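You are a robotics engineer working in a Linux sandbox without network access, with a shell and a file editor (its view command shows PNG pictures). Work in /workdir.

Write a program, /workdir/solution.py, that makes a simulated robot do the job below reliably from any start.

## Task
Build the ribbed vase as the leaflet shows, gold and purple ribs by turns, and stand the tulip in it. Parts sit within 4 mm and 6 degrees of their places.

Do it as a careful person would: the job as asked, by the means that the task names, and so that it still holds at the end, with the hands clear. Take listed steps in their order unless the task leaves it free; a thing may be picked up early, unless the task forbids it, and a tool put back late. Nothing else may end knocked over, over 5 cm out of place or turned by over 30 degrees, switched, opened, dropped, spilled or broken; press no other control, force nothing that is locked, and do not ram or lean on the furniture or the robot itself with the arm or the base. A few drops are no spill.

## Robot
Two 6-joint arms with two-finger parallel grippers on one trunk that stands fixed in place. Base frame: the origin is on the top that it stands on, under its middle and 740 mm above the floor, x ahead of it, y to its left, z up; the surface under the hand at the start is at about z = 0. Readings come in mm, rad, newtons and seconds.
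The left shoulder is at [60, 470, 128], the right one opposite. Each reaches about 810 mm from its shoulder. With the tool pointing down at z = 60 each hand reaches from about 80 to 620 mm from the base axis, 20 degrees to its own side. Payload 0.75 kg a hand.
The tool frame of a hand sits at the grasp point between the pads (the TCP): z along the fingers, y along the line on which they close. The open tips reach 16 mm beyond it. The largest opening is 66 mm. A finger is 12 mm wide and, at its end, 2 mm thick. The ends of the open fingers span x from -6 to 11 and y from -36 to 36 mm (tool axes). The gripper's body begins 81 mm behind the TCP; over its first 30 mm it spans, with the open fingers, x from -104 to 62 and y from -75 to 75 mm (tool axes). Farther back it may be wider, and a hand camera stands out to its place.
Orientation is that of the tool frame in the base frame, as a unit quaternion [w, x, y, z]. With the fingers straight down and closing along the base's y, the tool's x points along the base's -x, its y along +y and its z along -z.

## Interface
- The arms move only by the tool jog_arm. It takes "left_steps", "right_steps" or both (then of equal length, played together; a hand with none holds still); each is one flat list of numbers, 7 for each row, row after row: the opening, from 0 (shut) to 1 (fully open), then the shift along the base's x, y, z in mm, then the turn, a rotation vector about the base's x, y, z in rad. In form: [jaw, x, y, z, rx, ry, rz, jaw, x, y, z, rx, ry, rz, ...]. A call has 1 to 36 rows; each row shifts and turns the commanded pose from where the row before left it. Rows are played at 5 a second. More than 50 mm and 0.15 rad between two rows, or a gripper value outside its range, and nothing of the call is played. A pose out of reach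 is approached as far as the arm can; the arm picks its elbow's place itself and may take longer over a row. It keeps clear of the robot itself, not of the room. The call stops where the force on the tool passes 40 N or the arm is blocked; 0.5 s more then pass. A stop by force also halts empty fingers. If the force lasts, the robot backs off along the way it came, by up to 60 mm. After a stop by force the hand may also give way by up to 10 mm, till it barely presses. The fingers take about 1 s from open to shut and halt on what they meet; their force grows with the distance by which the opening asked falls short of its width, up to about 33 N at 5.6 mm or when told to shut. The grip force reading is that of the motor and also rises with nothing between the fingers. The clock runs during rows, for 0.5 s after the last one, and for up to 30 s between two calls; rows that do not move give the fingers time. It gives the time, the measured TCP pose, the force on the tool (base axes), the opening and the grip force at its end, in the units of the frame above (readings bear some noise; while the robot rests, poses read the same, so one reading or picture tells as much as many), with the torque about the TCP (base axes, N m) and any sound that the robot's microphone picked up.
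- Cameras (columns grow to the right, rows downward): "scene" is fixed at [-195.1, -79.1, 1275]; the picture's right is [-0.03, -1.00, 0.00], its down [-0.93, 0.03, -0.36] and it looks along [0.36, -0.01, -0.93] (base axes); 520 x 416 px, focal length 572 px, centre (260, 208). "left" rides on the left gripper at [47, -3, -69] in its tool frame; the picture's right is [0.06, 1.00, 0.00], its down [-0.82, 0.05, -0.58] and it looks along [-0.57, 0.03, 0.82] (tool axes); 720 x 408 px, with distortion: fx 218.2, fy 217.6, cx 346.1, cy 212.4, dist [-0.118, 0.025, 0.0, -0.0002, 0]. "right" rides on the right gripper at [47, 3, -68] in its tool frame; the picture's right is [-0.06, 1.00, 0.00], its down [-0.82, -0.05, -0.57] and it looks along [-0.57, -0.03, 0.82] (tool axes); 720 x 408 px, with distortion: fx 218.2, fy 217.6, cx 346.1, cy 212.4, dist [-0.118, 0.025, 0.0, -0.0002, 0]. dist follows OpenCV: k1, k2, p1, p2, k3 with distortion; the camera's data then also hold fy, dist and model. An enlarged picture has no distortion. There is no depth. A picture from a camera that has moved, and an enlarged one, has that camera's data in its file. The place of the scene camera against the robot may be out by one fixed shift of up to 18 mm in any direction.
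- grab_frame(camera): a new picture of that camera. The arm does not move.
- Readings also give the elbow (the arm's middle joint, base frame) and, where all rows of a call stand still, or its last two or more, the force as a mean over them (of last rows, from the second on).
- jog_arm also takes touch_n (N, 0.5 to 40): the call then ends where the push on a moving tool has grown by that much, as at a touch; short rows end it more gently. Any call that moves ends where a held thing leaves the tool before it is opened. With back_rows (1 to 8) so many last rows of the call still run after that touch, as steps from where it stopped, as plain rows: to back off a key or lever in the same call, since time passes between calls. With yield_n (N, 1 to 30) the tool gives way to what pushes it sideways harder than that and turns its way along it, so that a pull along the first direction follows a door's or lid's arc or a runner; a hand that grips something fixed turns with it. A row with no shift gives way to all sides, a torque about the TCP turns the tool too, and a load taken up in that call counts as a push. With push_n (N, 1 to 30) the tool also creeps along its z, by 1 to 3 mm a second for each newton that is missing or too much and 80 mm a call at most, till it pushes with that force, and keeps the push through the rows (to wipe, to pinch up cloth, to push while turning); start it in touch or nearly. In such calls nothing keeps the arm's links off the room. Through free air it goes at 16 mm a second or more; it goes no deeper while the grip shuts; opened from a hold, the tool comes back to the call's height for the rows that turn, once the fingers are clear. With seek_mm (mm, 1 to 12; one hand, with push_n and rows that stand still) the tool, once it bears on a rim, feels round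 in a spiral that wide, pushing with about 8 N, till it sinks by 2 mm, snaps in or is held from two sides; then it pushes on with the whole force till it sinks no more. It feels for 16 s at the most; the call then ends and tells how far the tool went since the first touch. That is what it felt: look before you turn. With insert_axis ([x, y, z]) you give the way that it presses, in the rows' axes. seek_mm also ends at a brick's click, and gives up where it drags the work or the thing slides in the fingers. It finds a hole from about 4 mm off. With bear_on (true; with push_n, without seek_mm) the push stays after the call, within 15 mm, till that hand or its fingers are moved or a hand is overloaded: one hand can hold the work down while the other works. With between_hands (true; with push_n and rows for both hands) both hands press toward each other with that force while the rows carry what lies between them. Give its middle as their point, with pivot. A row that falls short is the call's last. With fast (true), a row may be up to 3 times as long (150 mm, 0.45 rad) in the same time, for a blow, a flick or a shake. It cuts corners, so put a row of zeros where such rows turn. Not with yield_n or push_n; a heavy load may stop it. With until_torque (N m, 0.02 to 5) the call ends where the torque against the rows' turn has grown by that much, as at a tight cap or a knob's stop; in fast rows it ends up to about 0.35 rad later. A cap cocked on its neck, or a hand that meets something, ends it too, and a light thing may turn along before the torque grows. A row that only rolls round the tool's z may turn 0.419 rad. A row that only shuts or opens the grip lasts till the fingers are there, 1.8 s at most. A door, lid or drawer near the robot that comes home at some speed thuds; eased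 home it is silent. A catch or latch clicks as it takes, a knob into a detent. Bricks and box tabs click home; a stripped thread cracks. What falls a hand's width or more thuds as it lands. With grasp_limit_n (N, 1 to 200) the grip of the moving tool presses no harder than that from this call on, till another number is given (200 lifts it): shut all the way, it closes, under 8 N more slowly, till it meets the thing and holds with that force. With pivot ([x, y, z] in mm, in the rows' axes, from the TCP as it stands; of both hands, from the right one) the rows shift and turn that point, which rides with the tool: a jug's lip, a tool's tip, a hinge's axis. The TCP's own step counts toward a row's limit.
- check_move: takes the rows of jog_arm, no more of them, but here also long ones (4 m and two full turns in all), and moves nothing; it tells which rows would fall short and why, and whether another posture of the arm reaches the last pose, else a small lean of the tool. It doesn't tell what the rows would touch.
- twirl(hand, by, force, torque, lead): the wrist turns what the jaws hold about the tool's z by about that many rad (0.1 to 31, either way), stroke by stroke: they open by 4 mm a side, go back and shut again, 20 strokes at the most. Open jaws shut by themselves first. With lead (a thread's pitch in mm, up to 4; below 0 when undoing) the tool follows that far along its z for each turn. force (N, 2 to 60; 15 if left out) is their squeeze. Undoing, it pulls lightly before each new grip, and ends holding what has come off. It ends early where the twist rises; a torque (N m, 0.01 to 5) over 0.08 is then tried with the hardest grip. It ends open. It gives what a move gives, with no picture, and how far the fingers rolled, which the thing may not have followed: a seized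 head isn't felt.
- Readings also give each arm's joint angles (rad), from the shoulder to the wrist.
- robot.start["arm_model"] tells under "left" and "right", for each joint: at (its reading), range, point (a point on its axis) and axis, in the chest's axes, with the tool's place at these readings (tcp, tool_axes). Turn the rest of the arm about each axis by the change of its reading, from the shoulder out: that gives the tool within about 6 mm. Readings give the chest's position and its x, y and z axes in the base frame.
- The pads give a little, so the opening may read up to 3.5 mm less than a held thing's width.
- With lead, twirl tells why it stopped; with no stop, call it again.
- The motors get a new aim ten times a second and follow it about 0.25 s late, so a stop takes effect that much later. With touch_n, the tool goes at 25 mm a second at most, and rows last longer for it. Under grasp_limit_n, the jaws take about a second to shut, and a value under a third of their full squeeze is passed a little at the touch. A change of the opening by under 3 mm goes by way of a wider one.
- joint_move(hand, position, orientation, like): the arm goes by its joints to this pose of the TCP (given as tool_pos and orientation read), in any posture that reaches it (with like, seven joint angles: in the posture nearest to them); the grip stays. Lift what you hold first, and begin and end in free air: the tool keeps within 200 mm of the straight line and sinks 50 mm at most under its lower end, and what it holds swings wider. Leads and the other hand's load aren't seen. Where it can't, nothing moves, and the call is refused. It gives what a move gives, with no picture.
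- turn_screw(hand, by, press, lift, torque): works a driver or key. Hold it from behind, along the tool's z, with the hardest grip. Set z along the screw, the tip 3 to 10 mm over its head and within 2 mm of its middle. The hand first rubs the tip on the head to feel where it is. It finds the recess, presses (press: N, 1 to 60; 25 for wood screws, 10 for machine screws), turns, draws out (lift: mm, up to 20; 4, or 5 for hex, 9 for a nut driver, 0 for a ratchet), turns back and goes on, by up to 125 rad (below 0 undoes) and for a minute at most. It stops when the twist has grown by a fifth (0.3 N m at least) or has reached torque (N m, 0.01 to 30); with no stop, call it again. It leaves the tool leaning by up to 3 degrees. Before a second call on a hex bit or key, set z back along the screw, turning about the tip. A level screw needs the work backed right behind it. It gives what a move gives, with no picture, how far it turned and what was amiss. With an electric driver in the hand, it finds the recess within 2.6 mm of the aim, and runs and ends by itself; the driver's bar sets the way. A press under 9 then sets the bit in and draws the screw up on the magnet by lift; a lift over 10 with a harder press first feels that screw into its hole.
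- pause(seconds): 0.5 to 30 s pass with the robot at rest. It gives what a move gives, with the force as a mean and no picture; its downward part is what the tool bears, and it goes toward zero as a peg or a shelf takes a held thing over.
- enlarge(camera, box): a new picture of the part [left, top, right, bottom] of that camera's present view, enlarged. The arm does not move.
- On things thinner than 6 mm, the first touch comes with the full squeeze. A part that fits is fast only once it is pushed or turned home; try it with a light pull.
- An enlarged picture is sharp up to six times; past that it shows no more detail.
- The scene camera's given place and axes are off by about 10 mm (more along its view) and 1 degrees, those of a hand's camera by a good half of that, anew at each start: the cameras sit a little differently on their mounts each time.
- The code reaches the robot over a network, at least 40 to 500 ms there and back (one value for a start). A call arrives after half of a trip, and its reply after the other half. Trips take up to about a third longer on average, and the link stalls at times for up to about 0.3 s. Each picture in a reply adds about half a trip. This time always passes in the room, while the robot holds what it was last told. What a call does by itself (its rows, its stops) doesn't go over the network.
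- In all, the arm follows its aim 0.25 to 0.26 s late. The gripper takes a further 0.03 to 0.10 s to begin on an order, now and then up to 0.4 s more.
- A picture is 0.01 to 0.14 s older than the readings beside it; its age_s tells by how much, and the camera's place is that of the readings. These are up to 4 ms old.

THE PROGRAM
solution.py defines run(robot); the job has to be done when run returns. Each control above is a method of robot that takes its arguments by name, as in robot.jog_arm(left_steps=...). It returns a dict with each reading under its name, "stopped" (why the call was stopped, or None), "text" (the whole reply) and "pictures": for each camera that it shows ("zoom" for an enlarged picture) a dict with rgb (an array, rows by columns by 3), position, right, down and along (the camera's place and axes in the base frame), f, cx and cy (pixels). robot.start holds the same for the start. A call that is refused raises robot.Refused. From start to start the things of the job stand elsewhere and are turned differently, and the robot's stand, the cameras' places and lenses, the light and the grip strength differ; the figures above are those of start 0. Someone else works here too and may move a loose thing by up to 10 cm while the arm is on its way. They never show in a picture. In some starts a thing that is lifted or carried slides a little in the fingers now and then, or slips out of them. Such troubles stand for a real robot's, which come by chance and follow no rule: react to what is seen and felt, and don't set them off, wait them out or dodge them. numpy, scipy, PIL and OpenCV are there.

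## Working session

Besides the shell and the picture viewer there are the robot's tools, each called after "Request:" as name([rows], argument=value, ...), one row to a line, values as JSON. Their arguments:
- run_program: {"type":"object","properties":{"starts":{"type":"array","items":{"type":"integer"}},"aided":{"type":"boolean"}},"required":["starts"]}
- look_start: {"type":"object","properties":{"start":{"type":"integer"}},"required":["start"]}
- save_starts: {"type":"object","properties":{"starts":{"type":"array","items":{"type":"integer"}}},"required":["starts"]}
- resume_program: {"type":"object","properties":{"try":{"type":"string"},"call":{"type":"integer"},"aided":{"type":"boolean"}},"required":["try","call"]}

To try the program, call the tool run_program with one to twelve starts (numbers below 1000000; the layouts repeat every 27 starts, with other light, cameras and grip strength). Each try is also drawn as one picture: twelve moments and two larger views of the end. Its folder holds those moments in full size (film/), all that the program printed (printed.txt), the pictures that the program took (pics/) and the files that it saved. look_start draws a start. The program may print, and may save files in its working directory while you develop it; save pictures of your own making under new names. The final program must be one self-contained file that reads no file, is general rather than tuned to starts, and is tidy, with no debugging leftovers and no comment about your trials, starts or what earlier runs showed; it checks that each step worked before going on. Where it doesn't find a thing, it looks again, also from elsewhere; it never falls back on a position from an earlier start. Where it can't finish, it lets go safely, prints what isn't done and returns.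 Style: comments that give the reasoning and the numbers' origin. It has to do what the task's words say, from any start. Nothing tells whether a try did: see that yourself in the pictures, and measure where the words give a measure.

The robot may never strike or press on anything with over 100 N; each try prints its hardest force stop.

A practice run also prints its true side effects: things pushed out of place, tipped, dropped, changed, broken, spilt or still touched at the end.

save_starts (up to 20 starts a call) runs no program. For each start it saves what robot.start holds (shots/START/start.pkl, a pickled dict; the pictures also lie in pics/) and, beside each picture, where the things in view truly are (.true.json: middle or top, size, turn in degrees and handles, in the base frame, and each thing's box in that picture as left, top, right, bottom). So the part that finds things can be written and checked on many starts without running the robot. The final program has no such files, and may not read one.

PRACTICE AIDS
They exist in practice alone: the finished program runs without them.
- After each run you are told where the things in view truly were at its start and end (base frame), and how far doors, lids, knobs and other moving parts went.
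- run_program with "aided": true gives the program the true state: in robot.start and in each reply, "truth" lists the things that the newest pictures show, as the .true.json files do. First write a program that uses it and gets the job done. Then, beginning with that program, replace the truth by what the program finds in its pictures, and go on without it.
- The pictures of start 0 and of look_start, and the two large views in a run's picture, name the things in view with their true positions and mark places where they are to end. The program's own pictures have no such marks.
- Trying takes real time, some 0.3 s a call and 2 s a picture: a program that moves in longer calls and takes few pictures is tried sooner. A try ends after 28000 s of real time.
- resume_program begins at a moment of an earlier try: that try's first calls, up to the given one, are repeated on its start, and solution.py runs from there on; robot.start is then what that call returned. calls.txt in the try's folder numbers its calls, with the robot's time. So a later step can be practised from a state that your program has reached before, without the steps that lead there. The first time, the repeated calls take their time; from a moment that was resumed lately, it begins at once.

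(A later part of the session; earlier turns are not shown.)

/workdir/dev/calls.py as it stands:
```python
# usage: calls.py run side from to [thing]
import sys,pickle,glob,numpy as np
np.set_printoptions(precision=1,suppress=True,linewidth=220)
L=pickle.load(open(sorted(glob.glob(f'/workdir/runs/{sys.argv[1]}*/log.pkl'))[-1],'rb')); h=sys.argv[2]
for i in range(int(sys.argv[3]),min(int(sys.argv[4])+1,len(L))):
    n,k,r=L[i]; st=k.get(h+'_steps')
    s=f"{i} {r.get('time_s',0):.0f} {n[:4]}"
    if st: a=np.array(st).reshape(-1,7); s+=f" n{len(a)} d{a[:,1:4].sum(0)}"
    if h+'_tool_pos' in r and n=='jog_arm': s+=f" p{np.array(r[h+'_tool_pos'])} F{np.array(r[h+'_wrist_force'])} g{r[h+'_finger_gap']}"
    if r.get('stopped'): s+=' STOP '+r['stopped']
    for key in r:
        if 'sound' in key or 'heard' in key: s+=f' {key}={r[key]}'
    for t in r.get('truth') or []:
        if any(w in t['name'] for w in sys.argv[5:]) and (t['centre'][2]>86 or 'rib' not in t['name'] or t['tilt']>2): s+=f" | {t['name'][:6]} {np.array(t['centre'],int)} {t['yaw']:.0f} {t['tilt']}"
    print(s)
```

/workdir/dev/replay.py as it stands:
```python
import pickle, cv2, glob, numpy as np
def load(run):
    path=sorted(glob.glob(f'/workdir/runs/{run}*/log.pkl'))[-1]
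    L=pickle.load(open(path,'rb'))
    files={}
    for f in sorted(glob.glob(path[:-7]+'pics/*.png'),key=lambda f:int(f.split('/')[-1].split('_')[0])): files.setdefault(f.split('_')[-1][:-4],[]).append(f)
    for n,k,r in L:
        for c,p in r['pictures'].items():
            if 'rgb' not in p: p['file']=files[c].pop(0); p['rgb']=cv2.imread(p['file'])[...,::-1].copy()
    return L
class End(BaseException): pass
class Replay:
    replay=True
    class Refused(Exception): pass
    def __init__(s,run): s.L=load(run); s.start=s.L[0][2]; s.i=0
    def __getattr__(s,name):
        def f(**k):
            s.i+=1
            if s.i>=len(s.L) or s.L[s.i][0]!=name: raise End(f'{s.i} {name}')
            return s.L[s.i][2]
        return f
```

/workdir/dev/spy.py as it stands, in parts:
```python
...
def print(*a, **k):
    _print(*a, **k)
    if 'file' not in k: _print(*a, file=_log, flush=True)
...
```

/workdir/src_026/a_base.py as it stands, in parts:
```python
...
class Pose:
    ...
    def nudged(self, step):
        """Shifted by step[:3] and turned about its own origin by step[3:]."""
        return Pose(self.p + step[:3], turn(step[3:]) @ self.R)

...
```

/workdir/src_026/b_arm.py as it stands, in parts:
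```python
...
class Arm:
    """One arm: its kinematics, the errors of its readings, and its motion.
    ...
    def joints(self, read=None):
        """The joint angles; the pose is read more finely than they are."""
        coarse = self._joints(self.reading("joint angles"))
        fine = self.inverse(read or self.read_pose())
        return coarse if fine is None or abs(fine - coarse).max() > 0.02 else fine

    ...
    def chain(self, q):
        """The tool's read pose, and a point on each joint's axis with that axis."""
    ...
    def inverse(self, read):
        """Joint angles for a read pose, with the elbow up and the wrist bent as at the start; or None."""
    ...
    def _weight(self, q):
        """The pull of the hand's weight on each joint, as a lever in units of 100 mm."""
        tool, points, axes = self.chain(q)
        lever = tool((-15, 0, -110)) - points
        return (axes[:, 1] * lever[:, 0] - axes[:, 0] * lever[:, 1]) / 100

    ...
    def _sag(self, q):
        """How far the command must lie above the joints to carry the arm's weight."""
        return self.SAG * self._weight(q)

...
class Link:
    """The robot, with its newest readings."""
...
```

```bash
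cd /workdir; sed -n '/== purple rib 1/,/== purple rib 2/p' runs/027_start118/spy.txt | cut -c1-210; echo; sed -n '/== gold rib 3/,$p' runs/027_start114/spy.txt | cut -c1-210 | head -48; echo;  sed -n '/== purple rib 3/,$p' runs/027_start111/spy.txt | cut -c1-210 | head -12
```

```text
== purple rib 1 from call 187
[511 #187] choose purple rib 1 right>air score -9 at [-14.   0. 102.] z [ 0.6  0.  -0.8] drop 0
[543 #196] take gap 5.7 [1.0] slip [-0.4  0.  -0.8  0.  -0.2  0. ]
[575 #207] measure_grip est [-52.2 106.2 254.5] err [-1.2  0.2  1.5] tilt 2/3 yaw 90/90 tip moved [ 8.  -0.4  3.4] turned [ 0.3  3.  -0.2] [1.0]
[615 #222] take gap 6.0 [0.88] slip [ 0.   0.  -0.2  0.  -0.   0. ]
[615 #222] choose purple rib 1 left>90 score -5 at [ 6.  0. 60.] z [-0.7  0.  -0.7] drop 0
[641 #235] measure_foot [0.3 0.5] 0.5 [0.98, 0.65] true [([266.0, -99.0], -90.0), ([290.0, -100.0], -90.0)]
[641 #235] measure_grip est [ -1.   62.8 122.5] err [-1.   0.8  0.5] tilt 0/0 yaw 90/90 tip moved [-3.1  0.5 -1.3] turned [ 0.  -0.5  0.3] [0.98]
[756 #286] lower False est [  0.7  60.2 117.1] err [-0.3  0.2  0.1] tilt 0/1 yaw 91/91 calls 50
[782 #295] measure_grip est [  0.7  59.6 160.9] err [-0.3  0.6  0.9] tilt 0/0 yaw 90/90 tip moved [ 1.   0.1 -0.3] turned [-0.3  0.1  0.1] [0.98]
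[800 #298] take_stock base [array([-271.1,  100.5,   -0.1]), array([-272.9,  100.3,    3.5])]
[831 #312] measure_foot [0.3 0.6] 0.7 [0.98, 0.68] true [([266.0, -99.0], -90.0), ([290.0, -100.0], -90.0)]
[831 #312] measure_grip est [  1.9  59.6 119. ] err [-1.1  0.6  1. ] tilt 2/3 yaw 90/91 tip moved [0.1 0.5 4.8] turned [-0.1  2.2  0.1] [0.98]
[954 #366] lower False est [ -0.8  59.5 117.6] err [-0.8  1.5  0.6] tilt 0/0 yaw 90/91 calls 53
[980 #375] measure_grip est [ -1.3  57.9 159.6] err [-0.3  0.9  0.6] tilt 1/1 yaw 90/91 tip moved [ 1.4 -0.7  0.7] turned [-0.1  0.4  0. ] [0.97]
[998 #378] take_stock base [array([-271.1,  100.5,   -0.1]), array([-272.9,  100.3,    4. ])]
[1024 #391] measure_foot [-0.1  1.1] 0.3 [0.96, 0.83] true [([265.0, -99.0], -90.0), ([290.0, -100.0], -90.0)]
[1024 #391] measure_grip est [  0.5  59.5 120.7] err [-0.5  0.5  0.7] tilt 0/0 yaw 91/91 tip moved [-0.7  0.5  0.6] turned [ 0.2  0.  -0. ] [0.99]
[1143 #443] lower False est [ -1.6  59.4 116.2] err [-0.6  0.4  0.2] tilt 0/1 yaw 90/91 calls 50
[1169 #452] measure_grip est [  0.1  59.4 158.5] err [-0.9  0.4  0.5] tilt 1/1 yaw 90/91 tip moved [ 0.2 -0.5 -0.8] turned [-0.2 -0.3 -0.1] [0.98]
[1186 #455] take_stock base [array([-271.2,  100.5,   -0.2]), array([-272.9,  100.2,    4.3])]
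the purple rib 1 does not go in
no camera can be brought into view
[1193 #460] choose purple rib 1 left>90 score -12 at [ 6.  0. 60.] z [-0.7  0.  -0.7] drop 0
[1228 #474] measure_foot [0.1 1. ] 0.5 [0.87, 0.57] true [([266.0, -99.0], -90.0), ([290.0, -100.0], -90.0)]
[1228 #474] measure_grip est [  2.6  60.9 122.9] err [-0.4  0.9  0.9] tilt 0/0 yaw 90/91 tip moved [-0.9  0.5 -0.3] turned [-0.1 -0.2  0. ] [0.98]
[1308 #507] lower True est [-0.4 42.  88.4] err [-0.4  1.   0.4] tilt 1/1 yaw 91/91 calls 32
[1336 #517] measure purple rib 1 True est [-0.4 42.  89.2] err [-0.4  0.   1.2] tilt 0/0 yaw 91/91 [0.96] off [0.1 1.  0.4]
== purple rib 2 from call 517

== gold rib 3 from call 141
[367 #141] choose gold rib 3 left>150 score -1 at [ 0.  0. 60.] z [-0.3  0.  -1. ] drop 0
[395 #152] take gap 5.9 [0.97] slip [-0.6 -0.   0.1  0.  -0.1 -0. ]
DROPPED gold rib 3 at [-32.  185.2 123.4] call 158
[428 #170] measure_foot [0.  0.4] 0.2 [0.13, 0.19] true [([266.0, -110.0], -88.0), ([291.0, -108.0], -90.0)]
[428 #170] measure_grip est [-57.3  32.5  98.7] err [-0.3 -8.5  1.7] tilt 7/7 yaw 150/150 tip moved [19.2  1.1 22. ] turned [-0.7  6.8  0.7] [0.99]
[528 #218] lower False est [-51.5  32.  113.1] err [  1.5 -10.    1.1] tilt 1/6 yaw 150/151 calls 46
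[545 #226] measure_grip est [-53.2  33.5 156.9] err [ 0.8 -8.5  0.9] tilt 6/6 yaw 150/151 tip moved [ 7.4  0.3 -2.8] turned [ 0.5  5.  -0.1] [0.97]
[560 #229] take_stock base [array([-276.4,  107.9,    1.1]), array([-261.7,  106.9,    1.7])]
[584 #241] measure_foot [-0.3 -1.5] 2.1 [0.93, 0.94] true [([266.0, -110.0], -88.0), ([291.0, -109.0], -90.0)]
[584 #241] measure_grip est [-52.3  29.3 120.4] err [-0.3  0.3  0.4] tilt 1/1 yaw 151/151 tip moved [ 0.  -0.6 -0.7] turned [ 0.3 -0.  -0.9] [0.98]
[619 #256] lower True est [-37.2  17.5  88.4] err [-1.2  0.5  0.4] tilt 0/0 yaw 152/152 calls 14
[639 #266] measure gold rib 3 True est [-36.   20.   90.3] err [0.  2.  2.3] tilt 0/0 yaw 159/152 [0.78] off [0.5 2.1 0.3]
== purple rib 1 from call 266
[639 #266] choose purple rib 1 right>air score -11 at [-14.   0. 102.] z [ 0.8  0.  -0.6] drop 0
[669 #275] take gap 5.8 [1.0] slip [ 0.1  0.  -0.6  0.  -0.1  0. ]
[702 #286] measure_grip est [-57.6 104.7 262.2] err [-0.6 -0.3  1.2] tilt 5/5 yaw 88/89 tip moved [0.3 0.4 0.5] turned [ 0.2  0.4 -0.1] [1.0]
[730 #298] take gap 5.9 [0.81] slip [ 0.5 -0.   1.2  0.  -0.1 -0. ]
[730 #298] choose purple rib 1 left>90 score -7 at [ 6.  0. 60.] z [-0.7  0.  -0.7] drop 0
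[760 #312] measure_foot [-0.4 -1.3] 2.3 [0.9, 0.64] true [([266.0, -110.0], -88.0), ([291.0, -109.0], -90.0)]
[760 #312] measure_grip est [ -1.2  56.5 124.1] err [-0.2  0.5  0.1] tilt 0/0 yaw 92/92 tip moved [ 0.8 -0.  -0.9] turned [0.1 0.6 0.2] [1.0]
[794 #325] lower True est [-1.1 39.3 88.8] err [-0.1  0.3  0.8] tilt 0/1 yaw 93/93 calls 12
[821 #336] measure purple rib 1 True est [-1.9 39.5 89.1] err [ 0.1 -0.5  1.1] tilt 0/0 yaw 93/93 [0.96] off [0.2 0.9 0.4]
== purple rib 2 from call 336
[821 #336] choose purple rib 2 right>330 score -1 at [ 0.  0. 60.] z [-0.5  0.  -0.9] drop 0
[852 #347] take gap 5.7 [0.98] slip [-0.4 -0.   0.2 -0.   0.   0. ]
[878 #361] measure_foot [-0.6 -1.5] 2.3 [0.75, 0.25] true [([266.0, -110.0], -88.0), ([291.0, -109.0], -90.0)]
[878 #361] measure_grip est [ 52.2 -28.9 122.8] err [0.2 0.1 0.8] tilt 0/0 yaw -27/-27 tip moved [-1.1 -1.1 -0.4] turned [ 0.2 -0.3 -0.3] [0.94]
[914 #376] lower True est [ 36.9 -19.5  88.8] err [-0.1 -0.5  0.8] tilt 0/0 yaw -28/-27 calls 14
[934 #386] measure purple rib 2 True est [ 36.7 -20.   88.8] err [-0.3  0.   0.8] tilt 1/0 yaw -27/-28 [0.9] off [0.3 0.6 0.8]
== purple rib 3 from call 386
[934 #386] choose purple rib 3 right>210 score -3 at [ 0.  0. 60.] z [-0.5  0.  -0.9] drop 0
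[956 #395] take gap 5.6 [0.99] slip [-0.1 -0.   0.1  0.  -0.1 -0. ]
[982 #409] measure_foot [-0.3 -1.4] 2.3 [0.87, 0.12] true [([266.0, -110.0], -88.0), ([291.0, -109.0], -90.0)]
[982 #409] measure_grip est [-51.1 -31.7 119. ] err [-1.1 -0.7  0. ] tilt 1/1 yaw -148/-147 tip moved [1.7 0.8 4.4] turned [-0.1 -1.1  0.3] [0.97]
[1020 #424] lower True est [-33.8 -20.5  88.5] err [-0.8  0.5  0.5] tilt 1/1 yaw -148/-147 calls 14
[1045 #434] measure purple rib 3 True est [-34.4 -21.8  89.2] err [-1.4  0.2  1.2] tilt 1/0 yaw -147/-147 [0.97] off [0.6 1.  0.6]
== tube from call 434
[1045 #434] choose tube right>tube score -4 at [  6.1   0.  155.5] z [-0.9  0.  -0.5] drop 8
[1079 #442] take gap 22.5 [0.93] slip [-0.1  0.2  0.8  0.   0.  -0. ]
[1103 #456] measure_foot [-0.3 -1.4] 2.3 [0.5, 0.0] true [([267.0, -108.0], -88.0), ([291.0, -108.0], -90.0)]
[1103 #456] measure_grip est [ -0.8   2.7 264. ] err [-52.8  11.7   1. ] tilt 4/1 yaw 35/-58 tip moved [  9.1 -10.3  16.2] turned [ 3.2 -1.8  0.8] [0.69, 0.7]
[1148 #473] lower True est [  0.    0.1 101. ] err [-53.   13.1   0. ] tilt 0/4 yaw 32/-60 calls 16
[1174 #484] measure tube True est [12.   2.  93.4] err [-41.   10.    0.4] tilt 7/0 yaw 3/-62 [0.56] off [3.2 0.1 7.3]
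[1174 #484] choose tube right>tube score -5 at [  6.1   0.  155.5] z [-0.9  0.  -0.5] drop 8
[1206 #492] take gap 22.5 [0.5] slip [ 0.  -0.   0.7  0.   0.  -0. ]
[1248 #507] measure_foot [-0.3 -1.4] 2.3 [0.47, 0.07] true [([267.0, -108.0], -88.0), ([291.0, -108.0], -90.0)]
[1263 #519] measure_foot [ 1.  -0.7] 2.3 [0.47, 0.0, 0.5, 0.05] true [([267.0, -108.0], -88.0), ([291.0, -108.0], -90.0)]

== purple rib 3 from call 333
[774 #333] choose purple rib 3 right>210 score -2 at [ 0.  0. 60.] z [-0.5  0.  -0.9] drop 0
[798 #343] take gap 5.5 [1.0] slip [-0.3 -0.   0.5  0.  -0.1 -0. ]
DROPPED purple rib 3 at [ -46.7 -178.4  154.1] call 349
[830 #361] measure_foot [ 0.6 -0.1] 0.4 [0.86, 0.0] true [([217.0, -1.0], -90.0), ([241.0, -2.0], -90.0)]
[847 #373] measure_foot [0.4 0.6] 0.4 [0.07, 0.07, 0.78, 0.45] true [([216.0, -1.0], -90.0), ([241.0, -2.0], -90.0)]
[864 #385] measure_foot [0.4 0.3] 0.4 [0.33, 0.05, 0.96, 0.12] true [([216.0, -1.0], -90.0), ([241.0, -2.0], -90.0)]
[864 #385] measure_grip est [-54.3 -26.1 194.2] err [ 4.7  2.9 30.2] tilt 12/12 yaw -150/-149 tip moved [30.3 -0.9  5. ] turned [ 0.1 13.6  0.5] [0.38, 0.34, 0.38, 0.35]
a move was cut short: stopped in row 15 (right hand): the force on the tool passed its limit at 40 N (the readings are from after the stop); the commanded pose is now the measured one
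the right arm has no clear way
[900 #396] choose purple rib 3 right>210 score -8 at [ 0.  0. 60.] z [-0.5  0.  -0.9] drop 0
the right arm has no clear way
```

```bash
cd /workdir && python3 dev/calls.py 027_start118 left 236 288 "purple vase" | cut -c1-150; python3 dev/calls.py 027_start118 left 476 507 "purple vase" | cut -c1-150
```

```text
236 651 jog_ p[268.6 -35.2 125. ] F[-0.4 -0.3 -0.1] g6.0 | purple [265 -38 122] 90 0
237 654 jog_ n8 d[ 1.4 -3.4  1.6] p[271.1 -39.  126.3] F[-0.7  1.6  0.3] g6.0 | purple [267 -42 124] 91 0
238 656 jog_ n9 d[ -0.8 -17.7  -6. ] p[270.  -56.1 117.5] F[-1.5  2.4  0.5] g6.0 | purple [266 -59 115] 91 0
239 658 jog_ n6 d[-0.1 -0.2 -5.5] p[268.7 -56.9 114. ] F[-1.9  2.5  0. ] g6.0 | purple [264 -59 112] 90 1
240 660 jog_ n6 d[ 0.4  0.  -4. ] p[268.8 -56.4 110.6] F[-2.2  1.8  0.4] g6.0 | purple [265 -59 108] 90 0
241 662 jog_ n5 d[ 0.3 -0.1 -0.5] p[269.7 -56.5 110.6] F[ 0.2 -0.7  1.7] g6.0 | purple [265 -59 108] 90 0
242 664 jog_ n5 d[-0.1  0.  -0.6] p[270.1 -56.2 110.2] F[-0.3  0.9  0.7] g6.0 | purple [266 -59 108] 91 0
243 666 jog_ n8 d[-0.1 -0.2 -7. ] p[269.6 -58.1 105.3] F[ 0.1 -1.2  2. ] g6.0 | purple [265 -61 103] 91 1
244 669 jog_ n8 d[-0.3 -1.1 -3.3] p[269.7 -58.5 105.3] F[-3.3  3.4  1.1] g6.0 | purple [265 -61 103] 91 1
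245 671 jog_ n8 d[0.6 0.  0. ] p[270.1 -59.  105.7] F[ 2.7 -2.3  4. ] g6.0 | purple [266 -62 103] 91 1
246 673 jog_ n7 d[-0.5  1.2 12.3] p[269.2 -56.  105. ] F[ 1.  -2.1  0.5] g6.0 | purple [265 -59 103] 90 1
247 675 jog_ n6 d[ 0.   1.2 -2.6] p[269.8 -55.4 103.2] F[-2.9  2.8 -0.7] g6.0 | purple [265 -58 101] 91 1
248 677 jog_ n6 d[-0.1  0.2  2.6] p[268.8 -55.7 104.5] F[ 0.7 -2.2 -1. ] g6.0 | purple [265 -58 102] 90 1
249 679 jog_ n6 d[0.3 0.3 2.1] p[270.2 -54.8 106.5] F[ 2.3 -5.4  0.4] g6.0 | purple [266 -57 104] 90 0
250 681 jog_ n5 d[-0.3 -0.1  1.2] p[270.1 -55.1 107.7] F[ 2.7 -3.5  0. ] g6.0 | purple [266 -58 105] 91 0
251 683 jog_ n5 d[-0.2  0.   0.7] p[269.5 -54.5 107.1] F[-1.7  1.9 -0.4] g6.0 | purple [265 -57 105] 91 0
252 685 jog_ n7 d[ 0.2 -0.4 -5.6] p[270.1 -55.5 106.9] F[-0.4  0.   0.7] g6.0 | purple [266 -58 105] 91 1
253 687 jog_ n8 d[ 0.9 -1.  -1.6] p[270.2 -56.5 107.4] F[ 0.3 -0.3 -1.2] g6.0 | purple [266 -59 105] 90 1
254 690 jog_ n8 d[0.1 0.  0.5] p[270.4 -56.  106.1] F[ 0.2 -0.6  0.3] g6.0 | purple [266 -59 104] 91 1
255 692 jog_ n7 d[ 0.1 -0.  -1.3] p[269.7 -56.3 106.5] F[-0.7  0.9  1.2] g6.0 | purple [265 -59 104] 90 1
256 694 jog_ n7 d[-0.7  0.   0.4] p[270.8 -56.1 106.1] F[0.6 0.4 0.5] g6.0 | purple [266 -59 104] 91 1
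257 696 jog_ n6 d[-0.6  1.3 11.1] p[269.3 -54.4 111.3] F[-0.6  1.9 -0.2] g6.0 | purple [265 -57 109] 90 0
258 698 jog_ n5 d[ 0.1 -2.5 -2.4] p[269.4 -58.3 115.7] F[-0.5  3.   0.1] g6.0 | purple [265 -61 113] 90 1
259 700 jog_ n6 d[ 0.2  0.3 -2.7] p[270.1 -56.9 110.8] F[-0.4  2.  -0.1] g6.0 | purple [266 -59 108] 91 0
260 702 jog_ n5 d[-0.2 -0.3 -0.8] p[269.2 -58.5 112.2] F[ 0.1 -0.5  0. ] g6.0 | purple [265 -61 110] 91 1
261 704 jog_ n5 d[ 0.2  0.4 -1.4] p[270.2 -57.1 110.5] F[0.3 2.1 0.4] g6.0 | purple [266 -60 108] 91 0
262 705 jog_ n5 d[-0.2 -0.2 -0.6] p[269.8 -57.3 110.2] F[-3.5  6.7  0.6] g6.0 | purple [266 -60 108] 91 0
263 708 jog_ n8 d[ 0.1 -0.2 -7. ] p[269.2 -59.5 105.1] F[ 1.4 -2.4  2.4] g6.0 | purple [265 -62 103] 90 1
264 710 jog_ n8 d[-0.4 -1.1 -3.5] p[268.9 -60.8 105.9] F[-0.1 -0.2  1.5] g6.0 | purple [265 -63 103] 90 1
265 713 jog_ n8 d[0.2 0.  0.9] p[268.8 -60.8 105.9] F[ 0.6 -1.4  1.6] g6.0 | purple [264 -63 103] 90 1
266 715 jog_ n7 d[-0.   1.2 11.7] p[270.1 -57.8 105.6] F[ 4.2 -7.3  0.4] g6.0 | purple [266 -60 103] 91 1
267 717 jog_ n6 d[-1.1  1.2 -2.6] p[268.8 -56.3 104.3] F[-1.   1.9 -0.1] g6.0 | purple [264 -59 102] 91 0
268 719 jog_ n6 d[-0.2  0.   2.2] p[268.6 -56.6 106.2] F[ 3.3 -4.   0.3] g6.0 | purple [264 -59 104] 90 0
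269 721 jog_ n5 d[-0.1  0.1  1.3] p[269.2 -56.4 107.3] F[ 1.3 -2.7  0.5] g6.0 | purple [265 -59 105] 91 0
270 722 jog_ n5 d[-0.4  0.   0.8] p[267.6 -56.4 107.6] F[ 2.3 -2.5  0.1] g6.0 | purple [263 -59 105] 90 0
271 724 jog_ n5 d[0.4 0.  0.7] p[268.1 -56.8 107.9] F[ 2.3 -2.9  0.8] g6.0 | purple [264 -59 105] 91 0
272 726 jog_ n7 d[ 0.2 -0.1 -5.8] p[268.9 -55.9 105.8] F[ 1.1 -1.5  0.2] g6.0 | purple [265 -58 103] 91 0
273 728 jog_ n7 d[ 0.6 -0.  -2.8] p[268.2 -57.3 107.1] F[ 1.7 -3.4  1.6] g6.0 | purple [264 -60 105] 90 1
274 731 jog_ n7 d[-0.5 -1.   1.4] p[268.3 -57.  106.6] F[-1.8  2.7  1. ] g6.0 | purple [264 -60 104] 90 1
275 733 jog_ n6 d[-0.4  1.3 10.5] p[267.4 -56.7 111. ] F[ 3.  -4.8 -0.4] g6.0 | purple [263 -59 109] 90 0
276 734 jog_ n5 d[ 2.5 -0.  -2.4] p[270.3 -56.3 111.4] F[ 3.3 -3.4  0.2] g6.0 | purple [266 -59 109] 91 0
277 736 jog_ n5 d[ 0.3 -0.  -1. ] p[270.6 -56.3 112.3] F[-1.3  4.5  0.8] g6.0 | purple [267 -59 110] 91 0
278 738 jog_ n5 d[ 0.1 -0.1 -1.4] p[270.8 -56.8 111.3] F[-0.4  0.5 -0.2] g6.0 | purple [267 -59 109] 91 0
279 740 jog_ n5 d[ 0.   0.2 -1. ] p[270.5 -56.8 111.3] F[ 1.5 -0.7  0.2] g6.0 | purple [267 -59 109] 91 0
280 742 jog_ n5 d[ 0.2  0.2 -1. ] p[270.4 -56.8 111. ] F[-2.   1.8  0.5] g6.0 | purple [266 -59 108] 91 0
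281 744 jog_ n9 d[ 0.4  0.1 -7.4] p[270.4 -56.3 104.9] F[-4.1  7.6  0.3] g6.0 | purple [266 -59 102] 91 0
282 746 jog_ n7 d[-0.5 -0.1 -3.8] p[271.1 -58.6 105.2] F[-1.9 -0.5  2.2] g6.0 | purple [267 -61 103] 91 1
283 749 jog_ n8 d[ 0.4 -0.9  0.4] p[271.2 -58.6 105.3] F[-0.9  1.7  1.9] g6.0 | purple [267 -61 103] 91 1
284 751 jog_ n7 d[-0.2  1.2 12.4] p[269.7 -56.8 105.7] F[ 1.6 -3.3  0.4] g6.0 | purple [266 -59 103] 90 1
285 753 jog_ n8 d[-0.2  0.1  7. ] p[271.  -56.7 112.6] F[ 3.5 -5.5  0. ] g6.0 | purple [267 -59 110] 91 1
286 756 jog_ n9 d[-1.4 18.1  5.1] p[270.1 -38.  119.6] F[ 2.2 -1.5  0.7] g6.0 | purple [266 -40 117] 91 1
287 761 jog_ n21 d[-0.2  0.6 37.5] p[268.7 -38.8 161.7] F[-3.4  4.3  0.3] g6.0 | purple [266 -41 159] 90 0
288 0 grab | purple [265 -41 159] 90 0
476 1241 jog_ n8 d[-1.  -0.7  0.1] p[271.6 -36.5 128.2] F[ 2.4 -2.2  1.3] g6.0 | purple [268 -40 122] 91 0
477 1244 jog_ n9 d[ -1.2 -18.3  -5.6] p[269.  -54.7 121.1] F[-1.4  1.  -1.2] g6.0 | purple [266 -58 115] 91 0
478 1246 jog_ n6 d[ 0.1 -0.3 -5.9] p[269.2 -55.5 115.4] F[-3.9  5.8 -1.4] g6.0 | purple [265 -59 110] 91 0
479 1248 jog_ n5 d[ 0.   0.1 -3.5] p[269.7 -55.2 113.8] F[-1.5  4.2 -1. ] g6.0 | purple [266 -59 108] 91 0
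480 1250 jog_ n5 d[-0.3  0.  -0.8] p[270.  -55.7 113.9] F[ 0.4 -0.6 -0.2] g6.0 | purple [266 -59 108] 91 1
481 1251 jog_ n5 d[-0.4  0.3 -0.9] p[269.1 -55.  112.7] F[-2.7  2.8 -0.3] g6.0 | purple [265 -59 107] 91 0
482 1254 jog_ n8 d[ 0.1 -0.1 -6.8] p[269.5 -54.4 106.5] F[-1.4  2.7  0.4] g6.0 | purple [266 -58 101] 91 0
483 1256 jog_ n8 d[ 0.6  0.5 -5.1] p[270.4 -54.9 106.1] F[1.5 0.6 5.4] g6.0 | purple [266 -58 100] 92 0
484 1259 jog_ n8 d[ 0.5 -1.3 -0.3] p[270.  -56.4 105.6] F[0.4 0.  3.3] g6.0 | purple [266 -60 100] 91 2
485 1261 jog_ n8 d[-1.3  0.9 14.4] p[268.8 -53.8 108.6] F[-2.3  3.9 -1.9] g6.0 | purple [265 -57 103] 91 2
486 1263 jog_ n5 d[ 0.   1.2 -2.6] p[269.1 -54.  108.5] F[-0.3 -0.8 -1.2] g6.0 | purple [265 -57 103] 91 2
487 1265 jog_ n5 d[-0.   0.1  1.6] p[268.7 -53.9 109.3] F[ 2.1 -2.5 -0.7] g6.0 | purple [265 -57 104] 91 2
488 1267 jog_ n5 d[0.1 0.1 1.2] p[268.9 -54.  109.7] F[-0.1 -1.  -1.2] g6.0 | purple [265 -57 104] 91 2
489 1268 jog_ n5 d[0.1 0.1 1.1] p[269.6 -54.  110.4] F[-1.3 -0.3 -1.4] g6.0 | purple [266 -57 105] 91 2
490 1270 jog_ n5 d[-0.3  0.1  0.7] p[270.5 -53.7 110.3] F[ 2.6 -4.3 -1.3] g6.0 | purple [267 -57 105] 91 2
491 1272 jog_ n7 d[-0.5 -0.2 -5.7] p[269.4 -53.8 108.2] F[ 1.4 -1.3 -0.5] g6.0 | purple [265 -57 102] 91 1
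492 1275 jog_ n8 d[ 0.  -0.9 -3.3] p[268.7 -55.5 107.1] F[-1.7 -0.1 -0.7] g6.0 | purple [265 -59 102] 91 1
493 1277 jog_ n7 d[-0.1 -0.2 -1.1] p[269.4 -55.2 106.2] F[-1.2  1.4 -0.7] g6.0 | purple [265 -59 101] 91 1
494 1279 jog_ n7 d[ 0.8 -0.  -0.9] p[269.  -55.2 105.4] F[ 2.6 -4.2  2.7] g6.0 | purple [265 -59 100] 91 1
495 1281 jog_ n7 d[-0.4 -0.  -0.9] p[269.2 -55.  104.4] F[-2.6  2.4 -2. ] g6.0 | purple [265 -59  99] 91 1
496 1284 jog_ n7 d[ 0.1 -0.  -1. ] p[269.4 -55.2 102.8] F[ 0.9 -2.9 -0.3] g6.0 | purple [265 -59  97] 91 1
497 1286 jog_ n7 d[-0.  -0.  -1.6] p[269.1 -55.  101.4] F[-2.   1.9 -2.8] g6.0 | purple [265 -59  96] 91 1
498 1288 jog_ n7 d[ 0.  -0.  -1.4] p[269.1 -55.1  99.8] F[ 0.6 -2.   0.5] g6.0 | purple [265 -59  94] 91 1
499 1290 jog_ n7 d[-0.3 -0.  -1.6] p[269.2 -55.5  98.7] F[ 3.5 -3.5  0.5] g6.0 | purple [265 -59  93] 91 1
500 1292 jog_ n7 d[ 0.2 -0.  -1.1] p[269.  -55.   98.1] F[-1.5  2.5 -1.6] g6.0 | purple [265 -59  92] 91 1
501 1295 jog_ n7 d[-0.  -0.  -0.6] p[269.3 -55.2  96.4] F[-1.4  2.  -1.7] g6.0 | purple [265 -59  91] 91 1
502 1297 jog_ n7 d[ 0.2 -0.  -1.7] p[269.4 -55.1  95.7] F[-1.3  1.3 -0.5] g6.0 | purple [265 -59  90] 91 1
503 1299 jog_ n7 d[ 0.1 -0.  -0.7] p[269.6 -55.1  94.7] F[-3.2  5.8 -2. ] g6.0 | purple [265 -59  89] 91 1
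504 1301 jog_ n7 d[ 0.3 -0.  -0.2] p[269.5 -55.1  94. ] F[-1.9  0.1 -2.5] g6.0 | purple [265 -59  88] 91 1
505 1304 jog_ n7 d[-0.1 -0.  -0. ] p[269.5 -55.1  94. ] F[ 1.2 -3.1 -0.5] g6.0 | purple [265 -59  88] 91 1
506 1306 jog_ n7 d[-0.1 -0.  -0. ] p[269.5 -55.2  93.9] F[0.1 0.  1.1] g6.0 | purple [265 -59  88] 91 1
507 1308 jog_ n7 d[0. 0. 0.] p[269.4 -55.1  93.9] F[ 0.7 -1.3 -0.2] g6.0 | purple [265 -59  88] 91 1
```

```bash
cd /workdir && cat > dev/fric.py <<'E'
exec(open('/workdir/dev/env.py').read())
np.set_printoptions(precision=1,suppress=True,linewidth=220)
def moves(run):
    L=pickle.load(open(f'/workdir/runs/{run}/log.pkl','rb'))
    link=Link.__new__(Link); link.state=dict(L[0][2])
    for c in link.state['pictures'].values(): c['rgb']=np.zeros((408,720,3),np.uint8)
    for h in('left','right'):
        link.state.update(L[0][2]); a=Arm(link,h); cmd=a.chain(a.command)[0]; out=[]; q0=a.joints()
        for i,(n,k,r) in enumerate(L):
            link.state.update({x:y for x,y in r.items() if x!='pictures'})
            if n=='jog_arm' and h+'_steps' in k:
                C=[a.inverse(cmd)]
                for row in np.array(k[h+'_steps']).reshape(-1,7): cmd=cmd.nudged(row[1:]); C.append(a.inverse(cmd))
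                if r['stopped'] or any(c is None for c in C): break
                out.append(dict(i=i,C=np.array(C),q0=q0,q=a.joints(),sag=a._sag(a.joints()),w=a._weight(a.joints())))
            if n=='jog_arm': q0=a.joints()
        yield h,a,out
if __name__=='__main__':
  for run in sys.argv[1:]:
    for h,a,out in moves(run):
        B=[];S=[];R=[]
        for j in range(6):
            X=[];y=[]
            for m in out:
                C=m['C']
                if len(C)<9: continue
                lead=C[-2,j]-C[-1,j]
                if abs(lead)>0.8*Arm.BAND[j] and abs(m['q'][j]-m['q0'][j])>0.03 and lead*(m['q'][j]-m['q0'][j])>0:
                    X.append([np.sign(lead),1]); y.append(C[-2,j]-m['sag'][j]-m['q'][j])
            if len(X)<6: B.append(0);S.append(0);R.append(0);continue
            X=np.array(X);y=np.array(y); c=np.linalg.lstsq(X,y,rcond=None)[0]; B.append(c[0]);S.append(c[1]);R.append((y-X@c).std())
        print(run,h[0],'band',1000*np.array(B),'off',1000*np.array(S),'res',1000*np.array(R))
E
python3 dev/fric.py $(ls runs | grep -E "^02[13467]" | grep -v "026_start111")
```

```text
021_start41 l band [ 4.5 13.9  5.8  6.6  3.9  2.4] off [ 1.4  3.6 -0.6 -2.9  1.7  1.3] res [3.6 6.5 5.2 4.6 3.8 4.6]
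021_start41 r band [ 2.5 14.7  8.2  3.7  3.8  2.5] off [ 3.9  2.3  0.4 -1.3  2.4 -0.2] res [3.6 5.  4.3 4.4 3.9 4.7]
021_start43 l band [ 0.6 20.4  3.3  4.1  1.2 15.9] off [ -3.6  12.3  68.6  -4.7 -66.3 -13.2] res [ 5.4 23.3 46.7 11.  33.2 20.5]
021_start43 r band [ 3.2 28.9  3.7  9.3 -8.8  0.5] off [  1.   52.5  11.2  -3.7 -48.6  -6.2] res [  6.1  75.6  45.4  20.7 105.2  33.3]
021_start52 l band [ 2.8 17.5  6.9  4.6  4.1  1.6] off [ 2.7  2.4 -0.6 -3.3  3.2  3.5] res [2.1 7.7 7.9 4.1 6.9 3.9]
021_start52 r band [ 3.3 13.3  6.3  4.6  4.   1.5] off [-1.   5.5  1.6  0.8 -1.6 -1.9] res [2.  4.4 5.2 1.8 3.4 2.5]
021_start56 l band [ 3.2 15.   6.9  4.2  3.4  2.1] off [ 2.5 -0.5  0.5 -3.2  6.3  1.5] res [3.4 5.1 6.2 4.6 4.7 4.4]
021_start56 r band [ 4.  15.7  8.8  5.   3.4  2.4] off [-2.4  3.6  0.2  2.1  1.2 -1.6] res [3.3 4.6 4.7 3.7 4.1 4.7]
021_start59 l band [ 3.8 15.4  5.2  4.7  4.2  1.6] off [-1.2  1.9  2.8 -0.3  1.6 -3.4] res [3.  4.1 4.3 2.7 4.9 3.7]
021_start59 r band [ 3.9 14.4  8.4  5.   4.3  1.8] off [ 0.6 -0.7  0.7  0.1  2.6 -0.5] res [3.9 4.3 5.1 5.9 4.9 5.7]
021_start62 l band [ 3.2 17.2  5.1  6.7  5.2  3.2] off [-1.1  1.   2.  -4.9 -0.1  1.1] res [2.7 5.3 6.7 5.1 6.  4.4]
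021_start62 r band [ 2.1 16.   9.3  4.1  5.   3.2] off [ 0.4 11.1 -5.8  0.9 -0.8  0.9] res [4.2 6.  7.  3.4 5.4 6. ]
023_start100 l band [ 3.3 14.1  7.9  3.6  3.7  1.7] off [-0.4  4.1 -2.  -0.5  6.1  1.9] res [2.  6.  4.2 2.7 4.6 3.6]
023_start100 r band [1.9 0.  8.3 0.  5.9 1.1] off [-1.2  0.  -4.1  0.   3.2 -0.8] res [2.  0.  3.4 0.  3.4 2.9]
023_start101 l band [ 4.6 15.5  4.5  5.1  4.   1.6] off [ 0.9  0.6  3.3 -2.4  1.4  3.2] res [3.3 5.6 3.6 4.7 3.9 4.4]
023_start101 r band [ 3.2 15.4  5.7  4.1  3.9  2. ] off [-3.2  2.9  3.   0.9  0.2 -1.7] res [4.1 5.1 3.8 3.5 3.8 4.9]
023_start102 l band [ 2.8 17.   7.   6.5  2.   2.2] off [ 0.4  3.2  1.4 -2.9 -0.3  0.9] res [2.6 5.4 3.6 4.7 3.3 3.8]
023_start102 r band [ 3.7 15.6  9.1  4.9  4.9  1.7] off [ 1.2 -1.3 -0.8  0.7  5.9 -0.2] res [1.8 5.3 4.4 2.5 5.1 3.7]
023_start103 l band [ 3.8 15.1  6.6  6.5  4.6  3. ] off [ 1.3  1.9  3.4 -2.5 -0.7  3.1] res [3.1 4.6 3.7 5.3 4.2 4.2]
023_start103 r band [ 3.5 14.   7.3  5.3  4.5  3.2] off [-5.4  5.2  0.1  1.1 -1.3 -3.1] res [5.3 6.2 6.3 6.2 5.3 5.3]
023_start104 l band [ 3.5 15.4  7.3  4.2  4.   1.3] off [ 0.1  3.   0.  -4.5  2.1 -1.4] res [4.3 5.3 5.9 3.6 4.9 4.4]
023_start104 r band [ 3.9 16.5  6.1  3.5  4.   2.6] off [ 2.9 -1.  -1.9  0.   6.2  1.6] res [7.1 5.9 4.9 3.2 4.6 5.5]
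023_start105 l band [ 3.  15.7  6.6  5.   3.7  2.2] off [ 0.5  1.9  0.2 -3.6  4.3 -1.2] res [2.1 5.7 4.9 3.9 5.4 3.8]
023_start105 r band [ 3.8 14.2  8.6  4.7  4.3  0.5] off [-2.7  6.  -4.7  1.2  4.3 -1.7] res [10.4  5.9  3.6  2.1  2.8  4.8]
024_start100 l band [ 2.5 16.9  6.2  6.5  2.8  3.1] off [-2.1  5.7  0.7 -2.7 -1.8  3.1] res [2.1 5.2 6.9 2.6 4.8 3.2]
024_start100 r band [1.9 0.  6.2 0.  4.3 1.3] off [-0.1  0.  -0.7  0.   3.4 -0.5] res [1.3 0.  2.7 0.  2.4 1.9]
024_start102 l band [ 2.9 17.5 10.2  6.7  4.2  2.3] off [-2.3  3.7 -3.1 -2.5  2.5 -5.3] res [3.2 4.7 5.6 3.8 5.3 4.6]
024_start102 r band [ 3.4 15.3  9.6  4.   5.   0.9] off [-5.5  2.6 -4.   1.2  4.4 -7. ] res [5.4 6.7 8.1 4.8 6.4 7.5]
024_start105 l band [ 3.6 17.3  6.9  6.6  4.9  1.9] off [ 1.8  0.4  2.4 -5.5  0.6  0.1] res [3.3 4.3 5.9 4.9 6.3 4.5]
024_start105 r band [ 3.7 15.5  7.7  3.4  4.1  1.7] off [-2.   4.6  0.3  2.   0.9 -1.4] res [7.5 4.9 3.9 3.5 4.6 3.4]
024_start106 l band [ 5.9 18.4  7.4  6.   5.3  0.9] off [ 1.8 -5.   7.2 -1.1  2.2  0.9] res [4.6 5.  4.5 2.9 4.5 3.7]
024_start106 r band [ 5.1 14.8 10.7  5.1  4.5  1.3] off [ 0.3  5.6 -5.6  2.   3.  -2.2] res [5.3 4.5 4.9 2.8 5.  3.2]
024_start107 l band [ 3.9 14.6  5.8  5.1  4.4  1.3] off [-1.9  2.  -2.   0.1  6.  -5.2] res [4.  5.4 7.9 3.7 5.8 5.8]
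024_start107 r band [ 4.1 13.3  6.7  3.8  3.   2.1] off [ 3.6 -1.   4.3  0.1  0.6  2.7] res [3.7 3.9 5.1 3.2 4.7 4.9]
026_start106 l band [ 7.5 14.7  2.8  4.5  6.7  1. ] off [ 6.4 -5.7 16.9 -3.1 -2.   4.5] res [ 6.7  7.8 14.   4.1  8.4  7.6]
026_start106 r band [ 3.5 12.9  7.4  4.1  4.1  2. ] off [ 5.3  0.9 -4.3  1.5 10.9  0.3] res [4.6 6.8 5.8 2.8 7.7 8. ]
026_start108 l band [ 3.  15.7  4.8  5.9  3.9  3.2] off [ 0.5  2.1  7.3 -2.4 -4.3  3.3] res [3.4 4.9 5.1 6.2 4.8 6.1]
026_start108 r band [ 4.6 14.9  7.1  5.7  4.7  3.8] off [-1.1  1.   6.3  1.2 -2.5  1.4] res [4.1 4.9 6.6 4.7 5.7 5.6]
026_start109 l band [ 4.6 16.8  6.   5.4  4.8  2.3] off [ 1.9 -2.6  3.6 -0.6  0.7 -1.7] res [3.7 5.8 6.8 8.7 5.5 7.6]
026_start109 r band [ 4.9 13.4  5.1  4.2  3.3  2.2] off [-2.  -0.5  8.5  3.4 -3.1 -3.7] res [3.4 5.4 7.6 5.8 7.5 6.4]
026_start110 l band [ 2.3 15.4  7.7  5.8  4.3  1.9] off [-2.8  3.4 -3.  -1.4  3.2 -2.3] res [2.9 5.2 5.7 3.6 4.4 4. ]
026_start110 r band [ 1.7 16.  17.8 -1.4  9.3  0.6] off [ -1.7  13.7 -28.8   7.8  14.  -17.5] res [15.4 18.9 31.3 20.6 31.1 28.1]
027_start111 l band [ 4.3 15.6  6.3 10.4  4.   7.4] off [ 0.5 -0.2  7.6 -4.9 -3.8  5.2] res [ 3.1  4.1  4.9 12.2  6.2 10.2]
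027_start111 r band [ 5.3 14.8  6.9  5.   4.8  2.6] off [-4.7  4.   5.   0.4 -1.7 -0.6] res [7.2 6.1 6.4 5.6 6.1 5.4]
027_start112 l band [ 3.9 13.5  6.6  4.7  4.4  2.6] off [ 0.8  3.3  2.1 -0.8  1.6  1.1] res [2.9 5.7 5.1 4.3 4.6 4. ]
027_start112 r band [ 4.  15.1  5.4  4.   3.7  2.9] off [ 0.8 -3.6 10.1  2.2 -0.1  0.7] res [4.6 4.3 4.3 4.1 5.3 4.9]
027_start114 l band [ 4.3 17.   6.4  4.8  3.8  1.1] off [-0.7  1.9 -1.6 -3.1  1.3 -2.8] res [3.3 5.7 7.  5.4 5.6 5.2]
027_start114 r band [ 3.4 15.2  8.1  5.6  4.   3.1] off [-0.1  2.4 -1.8  2.4  2.  -0.6] res [3.4 4.9 6.2 6.1 5.9 5.9]
027_start115 l band [ 0.9 16.2  8.9  2.8  2.9  1.1] off [ 0.4  8.4 -4.5 -4.2  2.1  1.9] res [2.9 5.9 8.  4.  5.6 4.7]
027_start115 r band [ 3.6 15.1  6.6  4.4  4.   2.6] off [-4.9  4.1 -0.9  3.6  3.4 -5.1] res [5.1 6.1 6.8 5.  6.4 7.3]
027_start117 l band [ 4.1 16.4  3.3  5.4  3.4  0.3] off [ 3.4  0.8  5.7 -5.1 -0.3  4.9] res [5.1 5.4 5.3 4.1 5.1 6.3]
027_start117 r band [ 2.9 15.1  8.5  4.3  5.3  1.7] off [ 0.1  7.1 -4.9  1.   2.6 -0.2] res [7.5 5.7 7.8 4.7 5.2 6.3]
027_start118 l band [ 4.1 14.3  6.9  1.9  3.6 -0. ] off [ 6.3  6.2 -3.3 -1.4  1.3  1. ] res [ 4.8  8.1  8.1 10.   7.7  9.6]
027_start118 r band [ 2.3 14.2  7.8  4.6  4.6  1.7] off [-4.3  8.5 -6.   1.1  2.2 -0.8] res [3.9 5.6 6.  4.9 5.1 5.1]
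```

```bash
cd /workdir; ls; ls dev; wc -l src/*; ls runs | tail -20
```

```text
__pycache__
dev
pics
runs
shots
solution.py
src
src_023
src_026
start0
build.sh
calls.py
drop.py
drop_tpl.py
env.py
fake.py
fallen.py
fric.py
jobs.py
kin.py
layouts.py
mkdrop.py
model.py
mont.py
p0.py
p1.py
p2.py
p3.py
p4.py
p5.py
p6.py
probe_base.py
redo.py
replay.py
solution_025.py
spy.py
tail.py
tilt.py
v0.py
v1.py
  295 src/a_base.py
  332 src/b_arm.py
  268 src/c_world.py
  172 src/d_see.py
  739 src/e_job.py
 1806 total
024_start100
024_start102
024_start105
024_start106
024_start107
025_start200
025_start201
025_start202
025_start203
026_start106
026_start108
026_start109
026_start110
026_start111
027_start111
027_start112
027_start114
027_start115
027_start117
027_start118
```

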